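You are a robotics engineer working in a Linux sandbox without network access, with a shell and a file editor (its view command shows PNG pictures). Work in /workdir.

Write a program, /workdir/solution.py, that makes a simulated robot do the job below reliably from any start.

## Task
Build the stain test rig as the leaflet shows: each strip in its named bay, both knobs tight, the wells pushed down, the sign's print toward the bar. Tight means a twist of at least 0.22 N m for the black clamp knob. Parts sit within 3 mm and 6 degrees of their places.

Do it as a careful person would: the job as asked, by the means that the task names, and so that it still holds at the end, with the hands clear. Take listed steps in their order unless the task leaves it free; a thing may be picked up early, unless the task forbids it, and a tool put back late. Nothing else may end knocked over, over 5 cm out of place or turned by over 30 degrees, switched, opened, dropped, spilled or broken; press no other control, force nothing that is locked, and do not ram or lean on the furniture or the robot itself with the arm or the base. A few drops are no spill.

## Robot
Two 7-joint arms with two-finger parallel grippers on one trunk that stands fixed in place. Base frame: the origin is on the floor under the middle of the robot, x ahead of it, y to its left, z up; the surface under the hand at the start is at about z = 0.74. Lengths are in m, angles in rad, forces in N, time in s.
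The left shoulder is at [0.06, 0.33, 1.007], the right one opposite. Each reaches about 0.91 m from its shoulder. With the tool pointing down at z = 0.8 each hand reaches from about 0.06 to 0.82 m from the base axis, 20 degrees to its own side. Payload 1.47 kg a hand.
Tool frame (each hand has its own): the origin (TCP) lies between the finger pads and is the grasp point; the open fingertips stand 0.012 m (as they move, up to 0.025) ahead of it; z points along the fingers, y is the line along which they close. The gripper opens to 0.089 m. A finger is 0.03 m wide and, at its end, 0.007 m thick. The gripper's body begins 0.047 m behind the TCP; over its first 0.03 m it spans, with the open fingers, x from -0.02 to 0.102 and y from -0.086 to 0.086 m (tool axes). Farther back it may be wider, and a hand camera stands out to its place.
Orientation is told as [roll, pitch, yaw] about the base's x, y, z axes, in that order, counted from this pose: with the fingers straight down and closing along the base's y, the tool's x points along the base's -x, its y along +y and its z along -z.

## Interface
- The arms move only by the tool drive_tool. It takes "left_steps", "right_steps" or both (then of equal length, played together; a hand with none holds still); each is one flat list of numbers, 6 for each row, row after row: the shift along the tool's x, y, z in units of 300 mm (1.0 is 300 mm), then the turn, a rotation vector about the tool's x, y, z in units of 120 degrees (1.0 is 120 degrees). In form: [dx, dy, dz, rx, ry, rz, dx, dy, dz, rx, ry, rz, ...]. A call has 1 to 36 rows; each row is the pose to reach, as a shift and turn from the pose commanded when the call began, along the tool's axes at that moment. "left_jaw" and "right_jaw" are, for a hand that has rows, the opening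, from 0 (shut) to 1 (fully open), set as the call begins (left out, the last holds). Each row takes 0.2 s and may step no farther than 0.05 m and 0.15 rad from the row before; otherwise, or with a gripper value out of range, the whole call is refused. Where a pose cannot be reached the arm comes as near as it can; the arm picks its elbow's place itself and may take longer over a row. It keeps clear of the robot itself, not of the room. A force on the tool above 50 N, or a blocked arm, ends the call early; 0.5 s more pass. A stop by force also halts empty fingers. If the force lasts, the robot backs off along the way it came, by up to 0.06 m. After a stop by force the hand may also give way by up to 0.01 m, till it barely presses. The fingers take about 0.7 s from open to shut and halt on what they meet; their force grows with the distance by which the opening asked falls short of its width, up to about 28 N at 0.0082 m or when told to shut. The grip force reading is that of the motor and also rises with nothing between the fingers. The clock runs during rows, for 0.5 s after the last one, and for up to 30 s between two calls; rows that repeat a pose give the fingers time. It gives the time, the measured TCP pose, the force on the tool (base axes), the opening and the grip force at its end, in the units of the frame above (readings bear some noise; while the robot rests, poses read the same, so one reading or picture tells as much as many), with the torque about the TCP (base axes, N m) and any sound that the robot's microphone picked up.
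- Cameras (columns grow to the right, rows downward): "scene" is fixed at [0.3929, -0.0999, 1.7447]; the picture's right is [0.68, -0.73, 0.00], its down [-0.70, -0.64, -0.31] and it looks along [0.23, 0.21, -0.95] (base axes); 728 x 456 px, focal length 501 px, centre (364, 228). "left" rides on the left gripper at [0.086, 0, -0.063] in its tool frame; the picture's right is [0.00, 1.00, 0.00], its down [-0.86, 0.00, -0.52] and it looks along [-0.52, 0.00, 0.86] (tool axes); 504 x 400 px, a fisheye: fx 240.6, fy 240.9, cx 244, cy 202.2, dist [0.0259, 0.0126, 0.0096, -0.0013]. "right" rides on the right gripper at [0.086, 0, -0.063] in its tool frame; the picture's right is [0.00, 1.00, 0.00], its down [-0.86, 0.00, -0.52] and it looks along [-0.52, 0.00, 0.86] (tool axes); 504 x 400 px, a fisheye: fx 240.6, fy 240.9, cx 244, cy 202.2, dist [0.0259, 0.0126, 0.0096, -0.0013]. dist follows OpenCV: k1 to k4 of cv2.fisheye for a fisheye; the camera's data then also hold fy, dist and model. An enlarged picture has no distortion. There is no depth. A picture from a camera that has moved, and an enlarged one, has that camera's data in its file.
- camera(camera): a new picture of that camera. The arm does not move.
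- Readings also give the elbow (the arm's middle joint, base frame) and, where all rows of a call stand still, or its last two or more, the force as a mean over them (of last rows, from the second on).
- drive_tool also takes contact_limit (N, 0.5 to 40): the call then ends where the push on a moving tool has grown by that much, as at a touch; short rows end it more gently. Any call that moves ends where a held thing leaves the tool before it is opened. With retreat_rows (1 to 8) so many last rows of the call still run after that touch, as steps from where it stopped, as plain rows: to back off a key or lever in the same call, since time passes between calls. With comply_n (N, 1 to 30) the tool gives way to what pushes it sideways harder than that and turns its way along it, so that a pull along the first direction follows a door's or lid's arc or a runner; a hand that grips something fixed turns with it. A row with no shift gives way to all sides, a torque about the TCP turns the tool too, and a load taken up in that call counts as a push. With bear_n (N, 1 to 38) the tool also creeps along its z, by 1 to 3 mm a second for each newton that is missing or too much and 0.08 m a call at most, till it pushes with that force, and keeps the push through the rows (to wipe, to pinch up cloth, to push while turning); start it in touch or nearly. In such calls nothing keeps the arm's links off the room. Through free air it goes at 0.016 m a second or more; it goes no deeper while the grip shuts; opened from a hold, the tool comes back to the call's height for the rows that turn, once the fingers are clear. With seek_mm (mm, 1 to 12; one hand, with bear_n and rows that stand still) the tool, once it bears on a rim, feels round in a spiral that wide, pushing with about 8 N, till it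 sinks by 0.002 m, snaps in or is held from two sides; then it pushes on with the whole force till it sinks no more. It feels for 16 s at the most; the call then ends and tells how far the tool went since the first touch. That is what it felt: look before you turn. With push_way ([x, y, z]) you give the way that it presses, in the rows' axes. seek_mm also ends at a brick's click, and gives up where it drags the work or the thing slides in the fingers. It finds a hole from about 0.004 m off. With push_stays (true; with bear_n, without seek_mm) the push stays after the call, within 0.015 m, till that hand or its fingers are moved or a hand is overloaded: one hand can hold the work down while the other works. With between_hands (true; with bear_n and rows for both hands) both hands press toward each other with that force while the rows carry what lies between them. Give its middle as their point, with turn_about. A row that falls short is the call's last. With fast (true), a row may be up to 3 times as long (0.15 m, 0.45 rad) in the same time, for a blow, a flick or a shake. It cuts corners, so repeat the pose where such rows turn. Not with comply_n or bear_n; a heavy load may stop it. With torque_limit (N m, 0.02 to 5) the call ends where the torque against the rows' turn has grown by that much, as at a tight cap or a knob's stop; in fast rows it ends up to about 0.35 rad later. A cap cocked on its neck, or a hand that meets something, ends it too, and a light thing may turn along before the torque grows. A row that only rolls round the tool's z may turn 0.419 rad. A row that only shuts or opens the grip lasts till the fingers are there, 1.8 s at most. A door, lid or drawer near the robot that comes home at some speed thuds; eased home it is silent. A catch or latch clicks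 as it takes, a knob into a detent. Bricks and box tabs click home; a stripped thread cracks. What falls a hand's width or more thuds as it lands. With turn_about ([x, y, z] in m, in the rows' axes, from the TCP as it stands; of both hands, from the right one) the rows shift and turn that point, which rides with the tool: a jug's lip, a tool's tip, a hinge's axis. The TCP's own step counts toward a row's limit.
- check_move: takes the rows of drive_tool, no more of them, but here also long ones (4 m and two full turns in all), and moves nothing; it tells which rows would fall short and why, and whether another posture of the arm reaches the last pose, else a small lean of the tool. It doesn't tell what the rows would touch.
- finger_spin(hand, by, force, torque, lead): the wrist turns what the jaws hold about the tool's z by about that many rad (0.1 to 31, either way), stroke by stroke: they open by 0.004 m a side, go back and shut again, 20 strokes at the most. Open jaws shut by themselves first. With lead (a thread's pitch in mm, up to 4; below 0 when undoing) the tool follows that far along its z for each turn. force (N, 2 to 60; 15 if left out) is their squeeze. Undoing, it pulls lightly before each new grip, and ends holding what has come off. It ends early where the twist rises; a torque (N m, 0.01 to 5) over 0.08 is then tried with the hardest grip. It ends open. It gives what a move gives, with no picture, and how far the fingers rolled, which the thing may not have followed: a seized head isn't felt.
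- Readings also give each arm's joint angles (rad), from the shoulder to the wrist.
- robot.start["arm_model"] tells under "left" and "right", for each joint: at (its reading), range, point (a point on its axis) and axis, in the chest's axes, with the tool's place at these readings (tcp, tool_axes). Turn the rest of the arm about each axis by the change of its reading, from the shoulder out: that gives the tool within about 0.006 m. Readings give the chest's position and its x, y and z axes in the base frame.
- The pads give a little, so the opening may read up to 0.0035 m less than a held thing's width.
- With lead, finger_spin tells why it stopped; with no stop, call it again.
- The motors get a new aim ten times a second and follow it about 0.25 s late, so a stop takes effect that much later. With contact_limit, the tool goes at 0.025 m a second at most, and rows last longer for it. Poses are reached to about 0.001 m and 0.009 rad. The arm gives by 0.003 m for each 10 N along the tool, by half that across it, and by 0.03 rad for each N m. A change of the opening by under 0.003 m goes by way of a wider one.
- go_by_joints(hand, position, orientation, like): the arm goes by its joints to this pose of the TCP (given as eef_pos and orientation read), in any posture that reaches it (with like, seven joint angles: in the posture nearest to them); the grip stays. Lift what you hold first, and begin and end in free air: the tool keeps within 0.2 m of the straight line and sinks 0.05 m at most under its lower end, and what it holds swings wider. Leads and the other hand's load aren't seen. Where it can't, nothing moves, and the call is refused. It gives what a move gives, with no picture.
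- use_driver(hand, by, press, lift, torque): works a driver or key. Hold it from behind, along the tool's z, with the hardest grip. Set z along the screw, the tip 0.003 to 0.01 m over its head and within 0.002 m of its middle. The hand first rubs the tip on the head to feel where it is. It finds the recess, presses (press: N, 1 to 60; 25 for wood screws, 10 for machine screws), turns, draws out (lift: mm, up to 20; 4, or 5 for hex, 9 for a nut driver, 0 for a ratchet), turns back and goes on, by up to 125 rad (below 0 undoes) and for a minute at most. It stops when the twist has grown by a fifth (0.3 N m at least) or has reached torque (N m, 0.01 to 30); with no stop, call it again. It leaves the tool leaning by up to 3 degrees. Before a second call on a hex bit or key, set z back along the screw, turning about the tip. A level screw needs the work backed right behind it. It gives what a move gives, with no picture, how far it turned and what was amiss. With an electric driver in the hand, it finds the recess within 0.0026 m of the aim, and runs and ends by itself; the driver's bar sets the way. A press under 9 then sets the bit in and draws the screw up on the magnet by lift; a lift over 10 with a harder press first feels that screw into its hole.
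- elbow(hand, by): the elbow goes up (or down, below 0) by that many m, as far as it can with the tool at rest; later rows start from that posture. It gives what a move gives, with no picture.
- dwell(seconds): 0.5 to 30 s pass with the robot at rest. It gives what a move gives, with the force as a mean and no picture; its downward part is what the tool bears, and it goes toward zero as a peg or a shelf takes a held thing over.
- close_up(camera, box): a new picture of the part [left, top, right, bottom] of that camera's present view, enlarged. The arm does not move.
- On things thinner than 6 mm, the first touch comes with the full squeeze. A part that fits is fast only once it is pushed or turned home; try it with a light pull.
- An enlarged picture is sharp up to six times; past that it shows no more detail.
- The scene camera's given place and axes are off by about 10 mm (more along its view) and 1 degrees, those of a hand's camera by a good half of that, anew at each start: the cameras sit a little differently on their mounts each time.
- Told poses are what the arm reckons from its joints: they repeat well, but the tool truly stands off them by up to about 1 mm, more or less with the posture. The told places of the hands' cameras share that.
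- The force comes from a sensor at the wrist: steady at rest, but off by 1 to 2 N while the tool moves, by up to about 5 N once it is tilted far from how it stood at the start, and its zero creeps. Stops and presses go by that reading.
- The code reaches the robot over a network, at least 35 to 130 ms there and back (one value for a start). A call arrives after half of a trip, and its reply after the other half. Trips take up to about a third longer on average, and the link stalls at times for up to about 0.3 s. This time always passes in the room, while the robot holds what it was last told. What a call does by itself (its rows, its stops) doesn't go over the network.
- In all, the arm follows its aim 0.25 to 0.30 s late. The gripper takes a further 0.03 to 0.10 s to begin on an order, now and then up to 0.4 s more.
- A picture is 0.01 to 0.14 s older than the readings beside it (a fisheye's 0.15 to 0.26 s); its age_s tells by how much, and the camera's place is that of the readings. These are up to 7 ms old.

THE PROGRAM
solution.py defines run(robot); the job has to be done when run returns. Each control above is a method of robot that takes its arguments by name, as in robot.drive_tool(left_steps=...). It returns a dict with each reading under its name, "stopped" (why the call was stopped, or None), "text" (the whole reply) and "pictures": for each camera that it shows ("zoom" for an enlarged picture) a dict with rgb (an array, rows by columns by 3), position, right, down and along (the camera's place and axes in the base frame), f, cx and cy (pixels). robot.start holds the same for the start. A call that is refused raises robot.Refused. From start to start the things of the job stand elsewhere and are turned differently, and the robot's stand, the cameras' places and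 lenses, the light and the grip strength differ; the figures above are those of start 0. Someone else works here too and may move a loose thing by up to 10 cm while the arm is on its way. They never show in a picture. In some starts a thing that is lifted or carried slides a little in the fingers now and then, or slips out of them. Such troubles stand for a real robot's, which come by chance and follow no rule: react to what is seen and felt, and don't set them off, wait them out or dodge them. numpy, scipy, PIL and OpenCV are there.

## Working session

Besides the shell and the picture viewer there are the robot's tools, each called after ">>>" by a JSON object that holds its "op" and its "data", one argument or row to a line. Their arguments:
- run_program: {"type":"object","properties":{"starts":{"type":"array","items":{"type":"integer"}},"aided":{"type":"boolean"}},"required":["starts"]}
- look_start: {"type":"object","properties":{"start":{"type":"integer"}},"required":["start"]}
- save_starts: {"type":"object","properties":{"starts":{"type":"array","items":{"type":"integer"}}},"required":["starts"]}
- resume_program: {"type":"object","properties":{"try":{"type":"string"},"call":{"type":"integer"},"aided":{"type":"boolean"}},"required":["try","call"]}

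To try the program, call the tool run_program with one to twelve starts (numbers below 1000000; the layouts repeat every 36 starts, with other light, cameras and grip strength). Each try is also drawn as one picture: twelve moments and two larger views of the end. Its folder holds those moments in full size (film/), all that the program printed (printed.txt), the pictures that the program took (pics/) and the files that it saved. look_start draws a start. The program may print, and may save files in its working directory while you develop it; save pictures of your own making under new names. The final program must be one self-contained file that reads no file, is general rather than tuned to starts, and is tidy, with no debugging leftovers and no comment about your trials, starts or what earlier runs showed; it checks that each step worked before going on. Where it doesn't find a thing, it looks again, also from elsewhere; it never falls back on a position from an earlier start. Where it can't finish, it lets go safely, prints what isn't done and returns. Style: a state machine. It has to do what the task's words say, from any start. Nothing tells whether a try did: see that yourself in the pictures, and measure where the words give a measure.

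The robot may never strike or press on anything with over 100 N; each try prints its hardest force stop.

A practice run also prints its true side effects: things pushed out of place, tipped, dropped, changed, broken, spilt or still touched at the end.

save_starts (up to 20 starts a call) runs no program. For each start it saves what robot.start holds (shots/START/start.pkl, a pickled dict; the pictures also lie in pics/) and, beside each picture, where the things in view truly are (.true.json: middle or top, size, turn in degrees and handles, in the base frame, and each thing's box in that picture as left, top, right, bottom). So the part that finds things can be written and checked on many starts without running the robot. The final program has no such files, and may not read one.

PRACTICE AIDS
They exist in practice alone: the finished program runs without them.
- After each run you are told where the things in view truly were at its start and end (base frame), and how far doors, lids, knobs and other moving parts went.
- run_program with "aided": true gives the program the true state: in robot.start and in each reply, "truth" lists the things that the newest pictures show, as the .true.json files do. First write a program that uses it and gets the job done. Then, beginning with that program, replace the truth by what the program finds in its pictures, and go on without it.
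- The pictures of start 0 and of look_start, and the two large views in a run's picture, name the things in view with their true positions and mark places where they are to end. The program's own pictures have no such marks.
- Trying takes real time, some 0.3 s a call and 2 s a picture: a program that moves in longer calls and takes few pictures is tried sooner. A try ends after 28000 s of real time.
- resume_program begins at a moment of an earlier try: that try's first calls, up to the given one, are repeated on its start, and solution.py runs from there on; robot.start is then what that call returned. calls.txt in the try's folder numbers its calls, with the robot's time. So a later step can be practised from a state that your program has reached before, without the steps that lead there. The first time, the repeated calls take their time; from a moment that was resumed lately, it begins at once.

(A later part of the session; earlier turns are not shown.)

```bash
cd /workdir && cat src/j_job.py
```

```text
# ------------------------------------------------------------------ looking

class Crew:
    """The two arms, of which one works while the other is parked, and their ways of looking at things."""

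    def __init__(self, robot):
        link = Link(robot)
        self.room = Room()
        self.arms = [Arm(link, side, self.room) for side in ("left", "right")]

    @property
    def arm(self):
        return self.arms[0]

    def use(self, arm):
        self.arms.sort(key=lambda other: other is not arm)
        self.arms[1].park()

    def use_nearest(self, place):
        self.use(min(self.arms, key=lambda arm: np.linalg.norm(place - arm.shoulder) + 0.1 * (arm is not self.arm)))

    def visit(self, stations):
        """Go to those of the stations that can be reached, and yield at each."""
        for station in stations:
            if station is not None and self.arm.can_hover(station):
                try:
                    self.arm.travel(station, FULL_OPEN)
                except NoWay:
                    continue
                yield

    def go_round(self, place, height):
        rolls = (-2.1, 0, 2.1) if self.arm.roll_of(self.arm.aim) < 0 else (2.1, 0, -2.1)
        return self.visit(self.arm.station(place, height, roll) for roll in rolls)

    def views_round(self, place, height):
        return [self.arm.look() for _ in self.go_round(place, height)]

    def close_view(self, kind, *poses):
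        box = corners(np.minimum(kind.size + 0.016, 0.3))
        return self.arm.look(np.vstack([apply(at, box) for at in poses]))

    def close_views_round(self, part):
        """Enlarged views of a part from several sides, and whole ones from the same places."""
        self.use_nearest(part.pose[:3, 3])
        views = [view for _ in self.go_round(part.pose[:3, 3], 0.08 + part.kind.size.max() / 4)
                 for view in (self.close_view(part.kind, part.pose), self.arm.look())]
        return views[::2], views[1::2]

    def face(self, kind, at):
        """Go where the camera looks at the front (-y) of a part."""
        stations = [self.arm.station(at[:3, 3], kind.size[2] / 2 + 0.07, roll) for roll in np.linspace(-2.7, 2.7, 13)]
        stations = [t for t in stations if t is not None]
        for _ in self.visit(sorted(stations, key=lambda t: unit((inv(at) @ t @ self.arm.camera)[:3, 3])[1])):
            return
        raise Trouble(f"there is no place from which to see the {kind.name}")

    def sweep(self, arm, x, yaw):
        """Views of this arm's half of the table."""
        self.use(arm)
        side = np.sign(arm.shoulder[1])
        axes = rot(Z * side * yaw) @ TOOL_DOWN @ rot(Y * 10 * DEG)
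        views = [arm.look() for _ in self.visit(pose((x, side * y, 1.0), axes) for y in (0.08, 0.26))]
        if side > 0 and views:
            self.room.wall_y = find_wall(views)
        last = pose((x, min(side * 0.45, self.room.wall_y - 0.24), 0.97), axes)
        return views + [arm.look() for _ in self.visit([last])]

    def calibrate(self, arm, height):
        self.use(arm)
        middle = self.room.rig[:3, 3]
        views = self.views_round(middle, height)
        views += [arm.look() for _ in self.visit([pose(0.12 * unit((arm.shoulder - middle) * (1, 1, 0))) @ arm.aim])]
        found = fit_mount(views, self.room.rig) if views else Fit(self.room.rig)
        if found.support < 0.75:
            arm.mount.fix = pose()
            raise Trouble(f"the {arm.side} camera's pictures of the rig do not agree")
        arm.mount.calibrated = True
        self.room.move_rig(found.pose)

    def screens(self, thing):
        """What may hide a thing from the camera, the hand's load included."""
        load = self.arm.load.shape.at(self.arm.tool) if self.arm.load else Shape()
        return self.room.solids(thing.pose, thing) + load.solids

    def refit_rig(self, views):
        """The rig's pose as these pictures show it, if they show enough of it."""
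        room, found = self.room, Fit(self.room.rig)
        for doubt in (1.5, 5):
            if found.support < 0.75:
                found = max(fit(views, RIG_SHAPE, room.rig, spread(doubt, doubt, 0.6, 0.15, 0.15, doubt / 3),
                                self.screens(room.fixtures[BASE]), 900),
                            found, key=lambda option: option.support + 0.05 * (option is found))
        if found.seen <= 0.05:
            return room.rig
        if found.support < 0.5:
            raise Trouble("the rig is not where it was")
        room.move_rig(found.pose)
        return found.pose


# ------------------------------------------------------------------ the job

TIGHT = 0.28                    # N m that a knob must resist, with a margin over the 0.22 that is asked
FIRM = 0.5                      # N m with which it is done up
KNOB_TRAVEL = 8.4 * MM          # a knob drops over its stud until it stands this far above the bar
PROUD = 2.6 * MM                # a part that stops this far short of its place has not gone in
TOUCH = 4.0                     # N
PUSH = 10.0                     # N
PATIENCE = 24                   # setbacks in one step before it is given up
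FAULTS = (Trouble, ArithmeticError, LookupError, ValueError, cv2.error)     # a sum may fail on an odd picture


@dataclass(eq=False)
class Step:
    """One part's place on the rig, and the part once it is there."""
    name: str
    kind: Kind
    place: np.ndarray
    part: Part = None
    setbacks: int = 0


def leaflet_steps():
    bar_top = STRIP[2] + BAR[2]
    return ([Step(f"{name} strip in its bay", STRIPS[name], shift(x, ROW_Y, STRIP[2] / 2))
             for name, x in BAY_X.items()]
            + [Step("clamp bar on the studs", CLAMP_BAR, shift(0, ROW_Y, bar_top - BAR[2] / 2))]
            + [Step(f"knob {n} tight", CLAMP_KNOB, shift(x, ROW_Y, bar_top + KNOB[2] / 2))
               for n, x in enumerate(STUD_X, 1)]
            + [Step(f"well down on the {name} strip", STAIN_WELL, shift(x, ROW_Y, STRIP[2] + WELL[2] / 2))
               for name, x in BAY_X.items()]
            + [Step("sign in its slot, print toward the bar", TEST_SIGN, shift(0, SLOT_Y, SIGN[2] / 2))])


class State(Enum):
    SURVEY = auto()         # look over the whole table
    CHOOSE = auto()         # take the leaflet's next step and plan its move
    SEARCH = auto()         # look for a lost part, one stretch of the table at a time
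    EXAMINE = auto()        # see from close by how a part lies
    APPROACH = auto()       # go over the part and see that it is still there
    DRAG = auto()           # slide the part away from what leaves no room for a grip
    GRASP = auto()
    SET_DOWN = auto()       # put the part on a free spot, for a better grip
    HAND_OVER = auto()      # pass the part to the other hand, for a better grip
    CARRY = auto()
    SEAT = auto()           # line the part up with its place and lower it in
    TIGHTEN = auto()
    CHECK = auto()          # see that the part sits as it should
    INSPECT = auto()        # see that all of them still do
    RECOVER = auto()        # empty the hand after a trouble
    FINISH = auto()         # clear the hands and report
    END = auto()


class Job(Crew):
    """The state machine. Each state is the method of its name, which returns the next state."""

    def __init__(self, robot):
        super().__init__(robot)
        self.steps = leaflet_steps()
        self.step = self.steps[0]
        self.part = self.move = None
        self.purpose = State.CARRY      # the state that carries out the move
        self.misses = 0
        self.viewpoints = itertools.cycle([(0.58, 90 * DEG, 0.15), (0.46, 60 * DEG, 0.16), (0.64, 115 * DEG, 0.14)])
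        self.hunt = None

    def run(self):
        state = State.SURVEY
        while state is not State.END:
            try:
                state = getattr(self, state.name.lower())()
            except FAULTS as trouble:
                print(f"{self.step.name}, {state.name.lower()}: {trouble}")
                self.step.setbacks += 1
                state = State.RECOVER
            if self.step.setbacks >= PATIENCE and state is not State.END:
                state = State.FINISH

    @property
    def kind(self):
        return self.step.kind

    @property
    def goal(self):
        return self.room.rig @ self.step.place

    @property
    def gripped_squarely(self):
        return self.move.grip in self.kind.grips

    # measuring

    def measure_hold(self, view):
        """See how the part sits in the fingers, in which it may have slid, most likely downward."""
        arm, fits = self.arm, []
        held, across = arm.tool @ arm.load.pose, np.abs(arm.load.pose[1, :3]) > 0.7
        for slide, sag in ((1.5, 0), (6, 0), (6, 8), (10, 16)):
            doubt = spread(*np.where(across, 0.7, min(slide, 6)), *np.where(across, slide, 0.3))
            guess = arm.tool @ pose(-sag * MM * arm.tool[2, :3] * (1, 0, 1)) @ arm.load.pose
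            fits.append(fit([view], self.move.grip.shape or self.kind.shape, guess, doubt))
        found = max(fits, key=lambda option: option.support - 12 * apart(option.pose, held)
                    - abs(option.pose - held)[2, 3] - 0.3 * angle_between(option.pose, held))
        if found.support < 0.56 or not self.holding():
            raise Trouble(f"the {self.kind.name} does not sit in the fingers as it did")
        self.part.pose, arm.load.pose = found.pose, inv(arm.tool) @ found.pose

    def line_up(self):
        """Measure the held part and its place in the same pictures; returns the pose to set it at."""
        views = [self.close_view(self.kind, self.arm.tool @ self.arm.load.pose, self.goal), self.arm.look()]
        self.measure_hold(views[0])
        rig = self.refit_rig(views)
        if self.kind is STAIN_WELL:
            bar = next(step for step in self.steps if step.kind is CLAMP_BAR)
            holes = fit(views, CLAMP_BAR.shape, rig @ bar.place, spread(1, 1, 0.6, 0.1, 0.1, 0.3),
                        self.screens(bar.part), 1200)
            if holes.support > 0.6:
                rig = holes.pose @ inv(bar.place)
        goal = level(*(rig @ self.step.place)[:3, 3], yaw_of(rig))
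        return min((goal @ twin for twin in self.kind.twins),
                   key=lambda end: angle_between(end, self.part.pose))

    def seated(self, part, goal, views):
        """The pose at which the pictures show the part in its place, or None."""
        kind = part.kind
        tip = min(2.5, 0.15 / kind.size.max())
        found = fit(views, kind.shape, goal, spread(1.2, 1.2, 2.5, tip, tip, 10 if kind.round else 1),
                    self.room.solids(goal, part), 500)
        return found.pose if found.support > 0.45 and in_place(kind, found.pose, goal) else None

    # handling

    def holding(self):
        if self.arm.load is None:
            return False
        width = self.move.grip.width
        least = max(width - 0.008, 0.4 * width) if self.gripped_squarely else 0.4 * self.kind.size.min()
        return least < self.arm.opening < width + 0.008

    def let_go(self):
        self.part.pose = self.arm.tool @ self.arm.load.pose
        self.room.parts.append(self.part)
        self.arm.load = None
        self.arm.jaws(self.arm.opening + RELEASE)

    def put_down(self, end):
        self.arm.travel(self.arm.cruising(end @ inv(self.arm.load.pose)))
        self.lower(end)

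    def put_aside(self):
        """Put the held part on a free spot or, if the arm finds no way to one, on whatever is below it."""
        for end in Planner(self.arms, self.room, self.part, self.goal).asides(self.arm):
            try:
                return self.put_down(end)
            except NoWay:
                continue
        held = self.arm.tool @ self.arm.load.pose
        return self.lower(shift(*held[:2, 3], TABLE_Z) @ grounded(self.kind, held))

    def lower(self, end):
        arm = self.arm
        tool = end @ inv(arm.load.pose)
        if not arm.touch(shift(z=STRAIGHT_DOWN) @ tool, TOUCH):
            arm.touch(shift(z=-8 * MM) @ tool, TOUCH)
        self.let_go()
        arm.rise(0.07)

    def forget(self):
        """Take the part as lost, so that it is looked for afresh."""
        self.room.parts.remove(self.part)
        if self.part.sure or self.hunt is None:
            self.hunt = Hunt(self.room, self.kind, self.part.pose)
        self.part = None

    def done(self):
        self.part.pose, self.part.built_in = self.goal, True
        self.step.part, self.part, self.hunt = self.part, None, None
        self.room.picks.clear()
        print(f"done: {self.step.name}")

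    # states

    def survey(self):
        room, (x, yaw, height) = self.room, next(self.viewpoints)
        views = [view for arm in list(self.arms) for view in self.sweep(arm, x, yaw)]
        found = find_rig(views, room.built_in())
        if found.support < 0.6:
            raise Trouble("the rig's base is not in sight")
        room.move_rig(found.pose)
        for arm in list(self.arms):
            if not arm.mount.calibrated:
                room.map_bounds(views)
                self.calibrate(arm, height)
        room.map_bounds(views)
        room.find_laid_out(views)
        room.map_clutter(views, room.table)
        self.hunt = None
        return State.CHOOSE

    def choose(self):
        self.part = None
        if all(step.part for step in self.steps):
            return State.INSPECT
        self.step = next(step for step in self.steps if not step.part)
        kind, goal = self.kind, self.goal
        for self.part in sorted(self.room.loose(kind), key=lambda part: apart(part.pose, goal)):
            at = self.part.pose
            if not self.part.sure:
                return State.EXAMINE
            if kind is CLAMP_KNOB and in_place(kind, at, shift(z=KNOB_TRAVEL / 2) @ goal, 7 * MM, 12 * DEG):
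                return State.TIGHTEN
            if in_place(kind, at, goal, 2.5 * MM, 3 * DEG):
                self.done()
                return State.CHOOSE
            planner = Planner(self.arms, self.room, self.part, goal)
            for self.purpose, plan in ((State.CARRY, partial(planner.first_move, at, 0)),
                                       (State.SET_DOWN, partial(planner.first_move, at, 1)),
                                       (State.SET_DOWN, partial(planner.first_move, at, 2)),
                                       (State.SET_DOWN, planner.pinch_move),
                                       (State.DRAG, planner.drag_move)):
                self.move = plan()
                if self.move:
                    return State.APPROACH
        if self.part is None:
            self.hunt = self.hunt or Hunt(self.room, kind, self.room.rig)
            return State.SEARCH
        self.step.setbacks += PATIENCE // 4
        raise Trouble(f"no grip on the {kind.name} is within reach")

    def search(self):
        hunt, lead = self.hunt, self.hunt.next_lead()
        if lead is not None:
            self.part = Part(self.kind, lead, sure=False)
            self.room.parts.append(self.part)
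            return State.EXAMINE
        if not hunt.lookouts:
            self.step.setbacks += PATIENCE // 2
            raise Trouble(f"no {self.kind.name} is in sight")
        place = hunt.lookouts.pop(0)
        self.use_nearest(place)
        views = self.views_round(place, 0.19)
        if views and apart(self.room.rig, pose(place)) < SEARCH_RADIUS:
            self.refit_rig(views)
        hunt.scan(views, place, SEARCH_RADIUS, (hunt.last_seen, self.goal))
        return State.SEARCH

    def examine(self):
        room, part, kind = self.room, self.part, self.kind
        enlarged, whole = self.close_views_round(part)
        found = pin_down(enlarged, kind, part.pose, room.solids(part.pose, part))
        if found.support < 0.6 or not has_colour(whole, kind, found.pose):
            self.forget()
            self.hunt.scan(whole, part.pose[:3, 3], 0.04 + kind.size.max() / 3)
            return State.SEARCH
        part.pose, part.sure = settled(kind, found.pose), True
        room.note_holder(part)
        room.map_clutter(whole, room.table & room.around(part.pose[:3, 3], 0.15))
        return State.CHOOSE

    def approach(self):
        move, part, kind = self.move, self.part, self.kind
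        self.use(move.arm)
        if kind is TEST_SIGN:
            self.face(kind, part.pose)
        else:
            self.arm.travel(self.arm.raised(move.pick, 0.075), move.opening)
        views, solids = [self.close_view(kind, move.start)], self.room.solids(move.start, part)
        doubt = resting_doubt(move.start, 3, 0.6, 2 if kind is TEST_SIGN else 0.3, 0.25 / kind.size.max())
        found = fit(views, kind.shape, move.start, doubt, solids, 400)
        if found.support < 0.55:
            raise Trouble(f"the {kind.name} is not where it was seen")
        move.start = settled(kind, found.pose)
        part.pose = right_way_round(views, kind, move.start, solids)
        if not in_place(kind, part.pose, move.start):
            self.step.setbacks += 1
            return State.EXAMINE
        if kind is TEST_SIGN:
            self.arm.travel(self.arm.raised(move.pick, 0.06), move.opening)
        self.arm.glide(self.arm.raised(move.pick, 0.06))
        self.room.picks.append(move.pick)
        return State.DRAG if self.purpose is State.DRAG else State.GRASP

    def drag(self):
        arm, move = self.arm, self.move
        if not arm.touch(shift(z=-0.012) @ move.pick, TOUCH):
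            raise Trouble(f"the fingers did not meet the {self.kind.name}")
        arm.wipe(DRAG * unit((move.end - move.start)[:3, 3] * (1, 1, 0)), 0.6 * PUSH)
        arm.rise(0.07)
        self.part.pose = move.end
        self.step.setbacks += 1
        self.forget()
        return State.SEARCH

    def grasp(self):
        arm, move, tool = self.arm, self.move, self.move.pick
        if arm.drive([arm.raised(tool, up) for up in np.r_[np.linspace(0.056, 0, 15), 0]], contact_limit=TOUCH):
            raise Trouble("the fingers met something on their way down")
        if lies_low(self.kind, move.start):
            arm.touch(shift(z=-0.01) @ tool, TOUCH, MM)
            arm.glide(shift(z=tip_depth(move.grip.width) - tip_depth(move.opening) - 0.5 * MM) @ arm.aim)
        arm.jaws(move.grip.width - move.grip.squeeze)
        held = inv(arm.tool) @ move.start
        held[1, 3] = inv(move.hold)[1, 3]
        arm.load = Part(self.kind, held)
        self.room.parts.remove(self.part)
        if not self.holding():
            raise Trouble(f"the fingers closed to {arm.opening / MM:.0f} mm")
        if arm.rise(STRAIGHT_DOWN, 5 * MM, contact_limit=2 * PUSH):
            self.let_go()
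            raise Trouble(f"the {self.kind.name} is stuck")
        self.misses = 0
        return State.HAND_OVER if move.then else self.purpose

    def set_down(self):
        if self.gripped_squarely:
            self.measure_hold(self.close_view(self.kind, self.arm.tool @ self.arm.load.pose))
        self.put_down(self.move.end)
        self.step.setbacks += 1
        self.forget()
        return State.SEARCH

    def hand_over(self):
        (giver, taker), then = self.arms, self.move.then
        giver.travel(self.move.end @ self.move.hold)
        try:
            taker.travel(then.pick @ shift(z=-0.1), then.opening)
            self.measure_hold(self.close_view(self.kind, self.move.end))
            if not in_place(self.kind, self.part.pose, then.start, 0.015, 12 * DEG):
                raise Trouble(f"the {self.kind.name} has slid too far to be handed over")
            tool = self.part.pose @ then.hold
            taker.glide(tool @ shift(z=-0.045))
            if taker.touch(tool, TOUCH):
                raise Trouble("the other hand met something on its way")
            taker.jaws(0)
            if abs(taker.opening - then.grip.width) > then.grip.width / 2:
                raise Trouble(f"the other hand closed to {taker.opening / MM:.0f} mm")
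            giver.load, taker.load = None, Part(self.kind, inv(then.hold))
            self.arms, self.move = [taker, giver], then
        finally:
            self.arms[1].withdraw()
        return State.CARRY

    def carry(self):
        self.arm.travel(self.arm.cruising(self.move.end @ self.move.hold))
        self.move.end = self.line_up()
        return State.SEAT

    def seat(self):
        arm, kind = self.arm, self.kind
        tool = self.move.end @ inv(arm.load.pose)
        if clearance(arm, tool, arm.opening + RELEASE / 2, self.room.points(tool[:3, 3], self.part)) < MM:
            raise Trouble(f"the {kind.name} has slid so far that the hand has no room")
        hover = shift(z=kind.entry + 0.012) @ tool
        arm.glide(shift(z=max(0.0, (arm.aim - hover)[2, 3])) @ hover)
        if arm.touch(hover, TOUCH):
            raise Trouble(f"the {kind.name} met something above its place")
        self.move.end = self.line_up()
        stop = KNOB_TRAVEL if kind is CLAMP_KNOB else 0.0
        tool = shift(z=stop) @ self.move.end @ inv(arm.load.pose)
        arm.glide(shift(z=kind.entry - stop + 5 * MM) @ tool, step=4 * MM)
        arm.touch(shift(z=-4 * MM) @ tool, TOUCH, 2 * MM)
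        if (arm.tool - tool)[2, 3] > PROUD:
            arm.seek(PUSH)
        if (arm.tool - tool)[2, 3] > PROUD:
            arm.rise(max(4 * MM, (hover - arm.aim)[2, 3]), 4 * MM)
            self.misses += 1
            if self.misses == 5:
                raise Trouble(f"the {kind.name} does not go in")
            return State.SEAT
        if kind in (STAIN_WELL, TEST_SIGN):
            arm.touch(shift(z=-8 * MM) @ arm.aim, PUSH, MM)
        self.let_go()
        arm.rise(0.07)
        return State.TIGHTEN if kind is CLAMP_KNOB else State.CHECK

    def tighten(self):
        place = self.goal[:3, 3] + (KNOB_TRAVEL + 2 * MM - KNOB[2] / 2 + tip_depth(KNOB[0])) * Z
        if self.arm.posture(self.arm.pose_at(place + STRAIGHT_DOWN * Z, 0)) is None:
            self.use(self.arms[1])
        arm = self.arm
        tool = arm.pose_at(place, np.clip(arm.roll_of(arm.aim), -2.5, 1.0))
        arm.travel(arm.raised(tool, STRAIGHT_DOWN), KNOB[0] + 0.016)
        if arm.touch(tool, TOUCH):
            raise Trouble("the fingers met something on their way down")
        total, tight = 0.0, False
        while not tight:
            if total * THREAD_PITCH / (2 * np.pi) > 1.5 * KNOB_TRAVEL:
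                raise Trouble("the knob turns without getting tight")
            arm.glide(tool)
            rolled, tight = arm.spin(15, TIGHT)
            total += max(rolled, 3)
            if arm.opening < 0.8 * KNOB[0]:
                raise Trouble("the knob is not on its stud")
        arm.spin(0.5, FIRM)
        if not arm.resisted(TIGHT):
            raise Trouble("the knob has not stayed tight")
        arm.rise(0.07)
        return State.CHECK

    def check(self):
        part, kind = self.part, self.kind
        if kind is TEST_SIGN:
            self.face(kind, self.goal)
        part.pose = self.goal
        views = [self.close_view(kind, self.goal), self.arm.look()]
        at = self.seated(part, self.refit_rig(views) @ self.step.place, views[:1])
        if at is None or not in_place(kind, at, right_way_round(views, kind, at, self.room.solids(at, part))):
            raise Trouble(f"the {kind.name} does not sit as it should")
        self.done()
        return State.CHOOSE

    def inspect(self):
        rig = self.room.rig
        views = [self.close_view(BASE, shift(z=0.02) @ rig) for _ in self.go_round(rig[:3, 3], 0.17)]
        self.refit_rig(views)
        doubtful = [step for step in self.steps if self.seated(step.part, step.part.pose, views) is None
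                    and self.seated(step.part, step.part.pose, self.close_views_round(step.part)[0]) is None]
        for step in doubtful:
            step.part.built_in = step.part.sure = False
            step.part, step.setbacks = None, step.setbacks + PATIENCE // 4
        clamped = any(step.kind in (CLAMP_BAR, *STRIPS.values()) for step in doubtful)
        return State.CHOOSE if doubtful and not clamped else State.FINISH

    def recover(self):
        if self.holding():
            self.put_aside()
        elif self.arm.load is not None:
            self.let_go()
        if self.part is None:
            return State.SURVEY
        self.forget()
        return State.SEARCH

    def finish(self):
        for clear_up in (self.recover, self.arms[0].park, self.arms[1].park):
            try:
                clear_up()
            except FAULTS as trouble:
                print(f"while clearing the hands: {trouble}")
        left = [step.name for step in self.steps if step.part is None]
        print("Not done: " + "; ".join(left) if left else "The rig is built.")
        return State.END


def run(robot):
    Job(robot).run()
```

```bash
cd /workdir && cp solution.py solution_final_v1.py && grep -n -i -E "open\(|pickle|imwrite|imread|np\.load|np\.save|truth|debug|TODO|trial|start [0-9]|run [0-9]|earlier run|os\.|sys\." solution.py; head -50 solution.py; python -m pyflakes solution.py 2>&1 | head
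```

```text
"""Builds the stain test rig: three strips, the clamp bar, two knobs, three wells and the sign, in that order.

Things are found by fitting their known shapes to the hand cameras' pictures. Each part is measured in the
fingers together with its place, lowered in by touch, and looked at once more before the next one is taken.
A part that has moved, slipped or fallen is sought anew. The state machine, `Job`, is at the end of the file.
"""
import itertools
from dataclasses import dataclass, field, replace
from enum import Enum, auto
from functools import cache, cached_property, partial

import cv2
import numpy as np
from scipy import ndimage
from scipy.optimize import least_squares
from scipy.sparse.csgraph import dijkstra
from scipy.spatial import ConvexHull, KDTree
from scipy.spatial.transform import Rotation

# ------------------------------------------------------------------ geometry
# A pose is a 4 x 4 matrix. Lengths are in m, angles in rad.

MM = 1e-3
DEG = np.pi / 180
X, Y, Z = np.eye(3)
TOOL_DOWN = np.diag([-1.0, 1.0, -1.0])


def unit(v):
    v = np.asarray(v, float)
    return v / np.maximum(np.linalg.norm(v, axis=-1, keepdims=True), 1e-12)


def rot(vector):
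    return cv2.Rodrigues(np.asarray(vector, float))[0]


def rotvec(matrix):
    return Rotation.from_matrix(matrix[:3, :3]).as_rotvec()


def pose(place=(0, 0, 0), axes=None):
    out = np.eye(4)
    out[:3, 3] = place
    if axes is not None:
        out[:3, :3] = axes
    return out


def shift(x=0.0, y=0.0, z=0.0):
python3.13: No module named pyflakes
```

>>> {"op": "run_program", "data": {
  "starts": [114,115]
}}

```text
start 114: the program ran to its end; ended at 904 s after 379 calls; force stops 0; side effects: none; picture: runs/039_start114/film.png
truly, at the start (base frame, m): test rig base middle [0.492, 0.02, 0.773], turned 12.0 degrees; plastic test strip middle [0.49, 0.369, 0.752], turned 174.0 degrees; pine test strip middle [0.641, 0.445, 0.752], turned 57.0 degrees; composite test strip middle [0.474, 0.2, 0.752], turned 97.0 degrees; red clamp bar middle [0.743, -0.005, 0.757], turned -90.0 degrees; white stain well middle [0.505, -0.156, 0.758], turned 117.0 degrees; white stain well middle [0.739, -0.248, 0.758], turned -20.0 degrees; white stain well middle [0.613, -0.155, 0.758], turned 47.0 degrees; yellow test sign middle [0.613, 0.289, 0.782], turned -84.0 degrees; black clamp knob middle [0.452, -0.225, 0.751], turned 108.0 degrees; black clamp knob middle [0.694, -0.403, 0.751], turned -76.0 degrees; pine card stand middle [0.612, 0.288, 0.752], turned -84.0 degrees; east letter tile middle [0.543, -0.48, 0.75], turned -170.0 degrees; south letter tile middle [0.633, -0.48, 0.75], turned 5.0 degrees; orange compass point middle [0.551, -0.56, 0.75], turned 86.0 degrees; pine bar rest middle [0.743, -0.005, 0.746], turned -90.0 degrees
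truly, at the end (base frame, m): test rig base middle [0.491, 0.02, 0.773], turned 12.0 degrees; plastic test strip middle [0.418, 0.0, 0.767], turned 12.0 degrees; pine test strip middle [0.493, 0.016, 0.767], turned 12.0 degrees; composite test strip middle [0.567, 0.03, 0.767], turned 12.0 degrees; red clamp bar middle [0.493, 0.015, 0.785], turned 12.0 degrees; white stain well middle [0.419, -0.001, 0.798], turned 73.0 degrees; white stain well middle [0.568, 0.031, 0.798], turned 26.0 degrees; white stain well middle [0.493, 0.015, 0.798], turned 84.0 degrees; yellow test sign middle [0.478, 0.086, 0.785], turned 12.0 degrees; black clamp knob middle [0.355, -0.014, 0.801], turned 83.0 degrees; black clamp knob middle [0.629, 0.043, 0.801], turned -68.0 degrees; east letter tile middle [0.543, -0.48, 0.75], turned -170.0 degrees; orange compass point middle [0.551, -0.56, 0.75], turned 86.0 degrees; pine card stand middle [0.612, 0.289, 0.752], turned -84.0 degrees; cream compass point middle [0.556, -0.639, 0.75], turned -82.0 degrees; south letter tile middle [0.633, -0.48, 0.75], turned 5.0 degrees
done: plastic strip in its bay
done: pine strip in its bay
done: composite strip in its bay
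done: clamp bar on the studs
done: knob 1 tight
done: knob 2 tight
done: well down on the plastic strip
done: well down on the pine strip
done: well down on the composite strip
done: sign in its slot, print toward the bar
The rig is built.

start 115: the program ran to its end; ended at 962 s after 424 calls; force stops 0; side effects: none; picture: runs/039_start115/film.png
truly, at the start (base frame, m): test rig base middle [0.516, -0.045, 0.773], turned -166.0 degrees; plastic test strip middle [0.491, 0.13, 0.752], turned -89.0 degrees; pine test strip middle [0.544, 0.255, 0.752], turned 170.0 degrees; composite test strip middle [0.78, 0.253, 0.752], turned -124.0 degrees; red clamp bar middle [0.755, -0.134, 0.757], turned -88.0 degrees; white stain well middle [0.687, -0.331, 0.758], turned -41.0 degrees; white stain well middle [0.441, -0.209, 0.758], turned -101.0 degrees; white stain well middle [0.631, -0.237, 0.758], turned 159.0 degrees; yellow test sign middle [0.667, 0.214, 0.782], turned -59.0 degrees; black clamp knob middle [0.665, -0.485, 0.751], turned -80.0 degrees; black clamp knob middle [0.518, -0.272, 0.751], turned 126.0 degrees; pine card stand middle [0.666, 0.213, 0.752], turned -59.0 degrees; pine bar rest middle [0.755, -0.134, 0.746], turned -88.0 degrees
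truly, at the end (base frame, m): test rig base middle [0.516, -0.045, 0.773], turned -166.0 degrees; plastic test strip middle [0.589, -0.022, 0.767], turned -166.0 degrees; pine test strip middle [0.515, -0.04, 0.767], turned 14.0 degrees; composite test strip middle [0.442, -0.059, 0.767], turned -166.0 degrees; red clamp bar middle [0.515, -0.04, 0.785], turned -166.0 degrees; white stain well middle [0.441, -0.059, 0.798], turned 18.0 degrees; white stain well middle [0.516, -0.04, 0.798], turned -4.0 degrees; white stain well middle [0.589, -0.021, 0.798], turned -171.0 degrees; yellow test sign middle [0.533, -0.112, 0.785], turned -166.0 degrees; black clamp knob middle [0.379, -0.074, 0.801], turned -66.0 degrees; black clamp knob middle [0.65, -0.007, 0.801], turned 22.0 degrees; east letter tile middle [0.543, -0.58, 0.75], turned -170.0 degrees; orange compass point middle [0.551, -0.66, 0.75], turned 86.0 degrees; south letter tile middle [0.633, -0.58, 0.75], turned 5.0 degrees; cream compass point middle [0.556, -0.739, 0.75], turned -82.0 degrees; pine card stand middle [0.666, 0.213, 0.752], turned -59.0 degrees
plastic strip in its bay, carry: stopped (left hand): the held thing left the tool; the commanded pose is now the measured one
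done: plastic strip in its bay
pine strip in its bay, grasp: the fingers closed to 0 mm
done: pine strip in its bay
done: composite strip in its bay
done: clamp bar on the studs
done: knob 1 tight
done: knob 2 tight
done: well down on the plastic strip
done: well down on the pine strip
done: well down on the composite strip
done: sign in its slot, print toward the bar
The rig is built.
```

View /workdir/runs/039_start115/film.png

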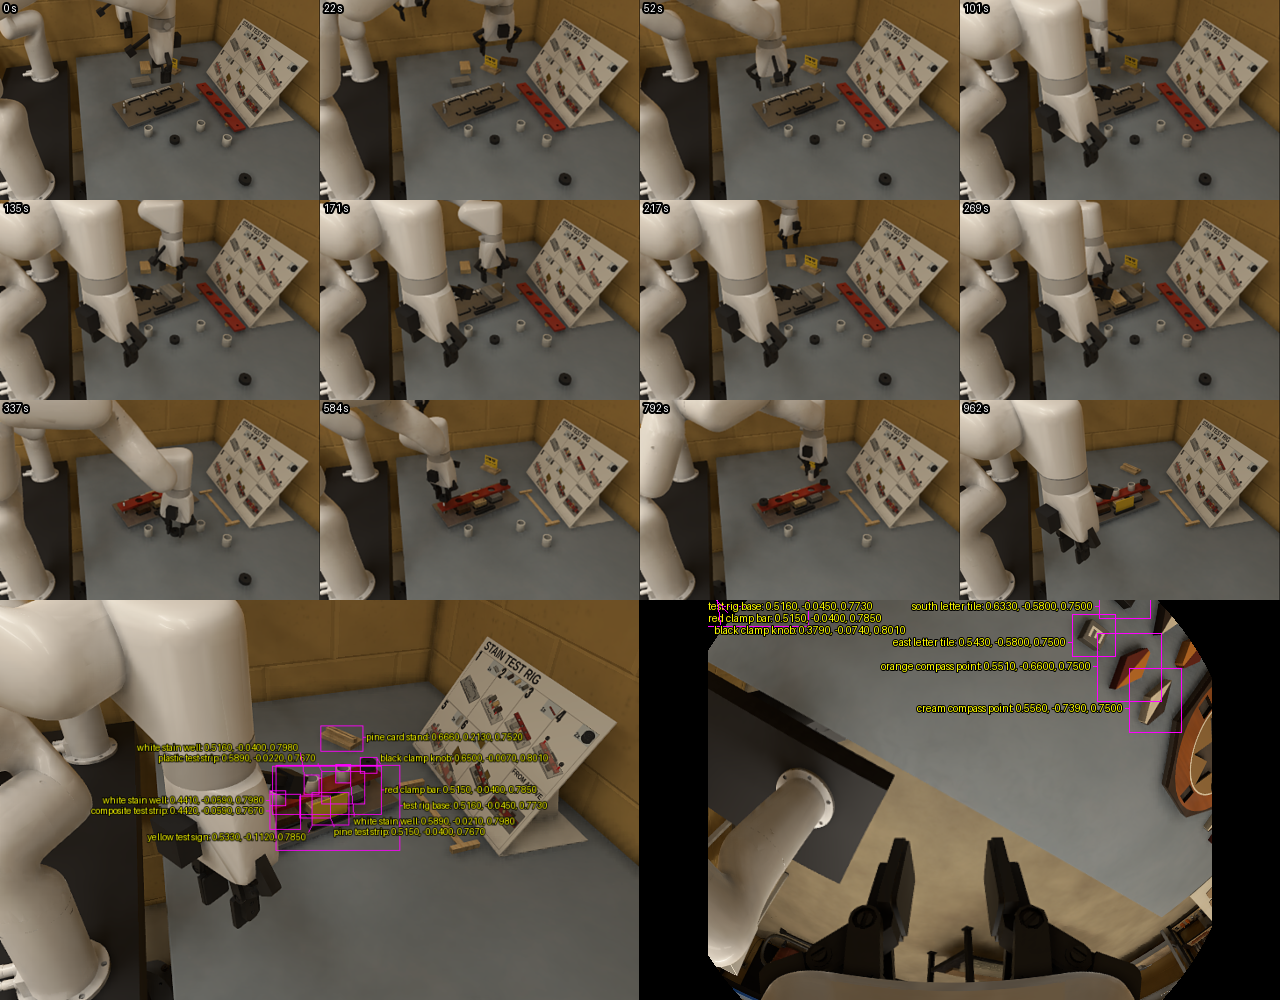

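```bash
cd /workdir && ls runs/039_start115 runs/039_start115/film; ls runs/039_start115/pics | tail -8; grep -n -i "spin" runs/039_start115/calls.txt | head -20; cat dev/sum.py
```

```text
runs/039_start115:
calls.txt
film
film.png
pics
printed.txt
solution.py

runs/039_start115/film:
00_0s.png
01_22s.png
02_52s.png
03_101s.png
04_135s.png
05_171s.png
06_217s.png
07_269s.png
08_337s.png
09_584s.png
10_792s.png
11_962s.png
459_left.json
459_left.png
462_zoom.json
462_zoom.png
465_zoom.json
465_zoom.png
468_zoom.json
468_zoom.png
239:239 421.6 s finger_spin
241:241 485.1 s finger_spin
243:243 525.9 s finger_spin
244:244 539.5 s finger_spin
287:287 649.7 s finger_spin
289:289 707.8 s finger_spin
291:291 751.7 s finger_spin
292:292 764.3 s finger_spin
import sys,glob,re,collections
for p in sorted((p for a in sys.argv[1:] for p in glob.glob(f'/workdir/runs/{a}*')),key=lambda p:(p[:18],int(p.split('start')[1]))):
    try: L=open(p+'/trace.txt').read().split('\n')
    except FileNotFoundError: continue
    o=[];tw=[];n=0;sp=[];ex=''
    for l in L:
        if l.startswith('SEAT'): n+=1
        if l.startswith('SEARCH'): ex+='s'
        if l.startswith('SURVEY'): ex+='V'
        if 'MISTAKEN' in l: ex+='m'
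        if l.startswith('    plan'): ex+=l.split()[1][0].upper()+('y' if 'relay' in l else 'p' if 'pinch' in l else '')
        if 'finger_spin' in l and l.startswith('    call'): m=re.search(r' (-?[\d.]+) \[',l); sp.append('%.1f%s'%(float(m[1]),'*' if 'twist' in l else ''))
        if l.startswith('    twist'): tw=tw+[l.split()[1][-2:]]; gf=l.split()[3][:2]
        if l.startswith('>> done'):
            o.append(l.split()[2][:2]+':'+ex+str(n)+('(%.0f '%sum(float(s.strip('*')) for s in sp[:-1])+sp[-1]+' g'+gf+' %d:'%len(tw)+','.join(tw[-6:])+')' if sp else '')); n=0; tw=[]; sp=[]; ex=''
    print(p.split('/')[-1],*o,ex)
```

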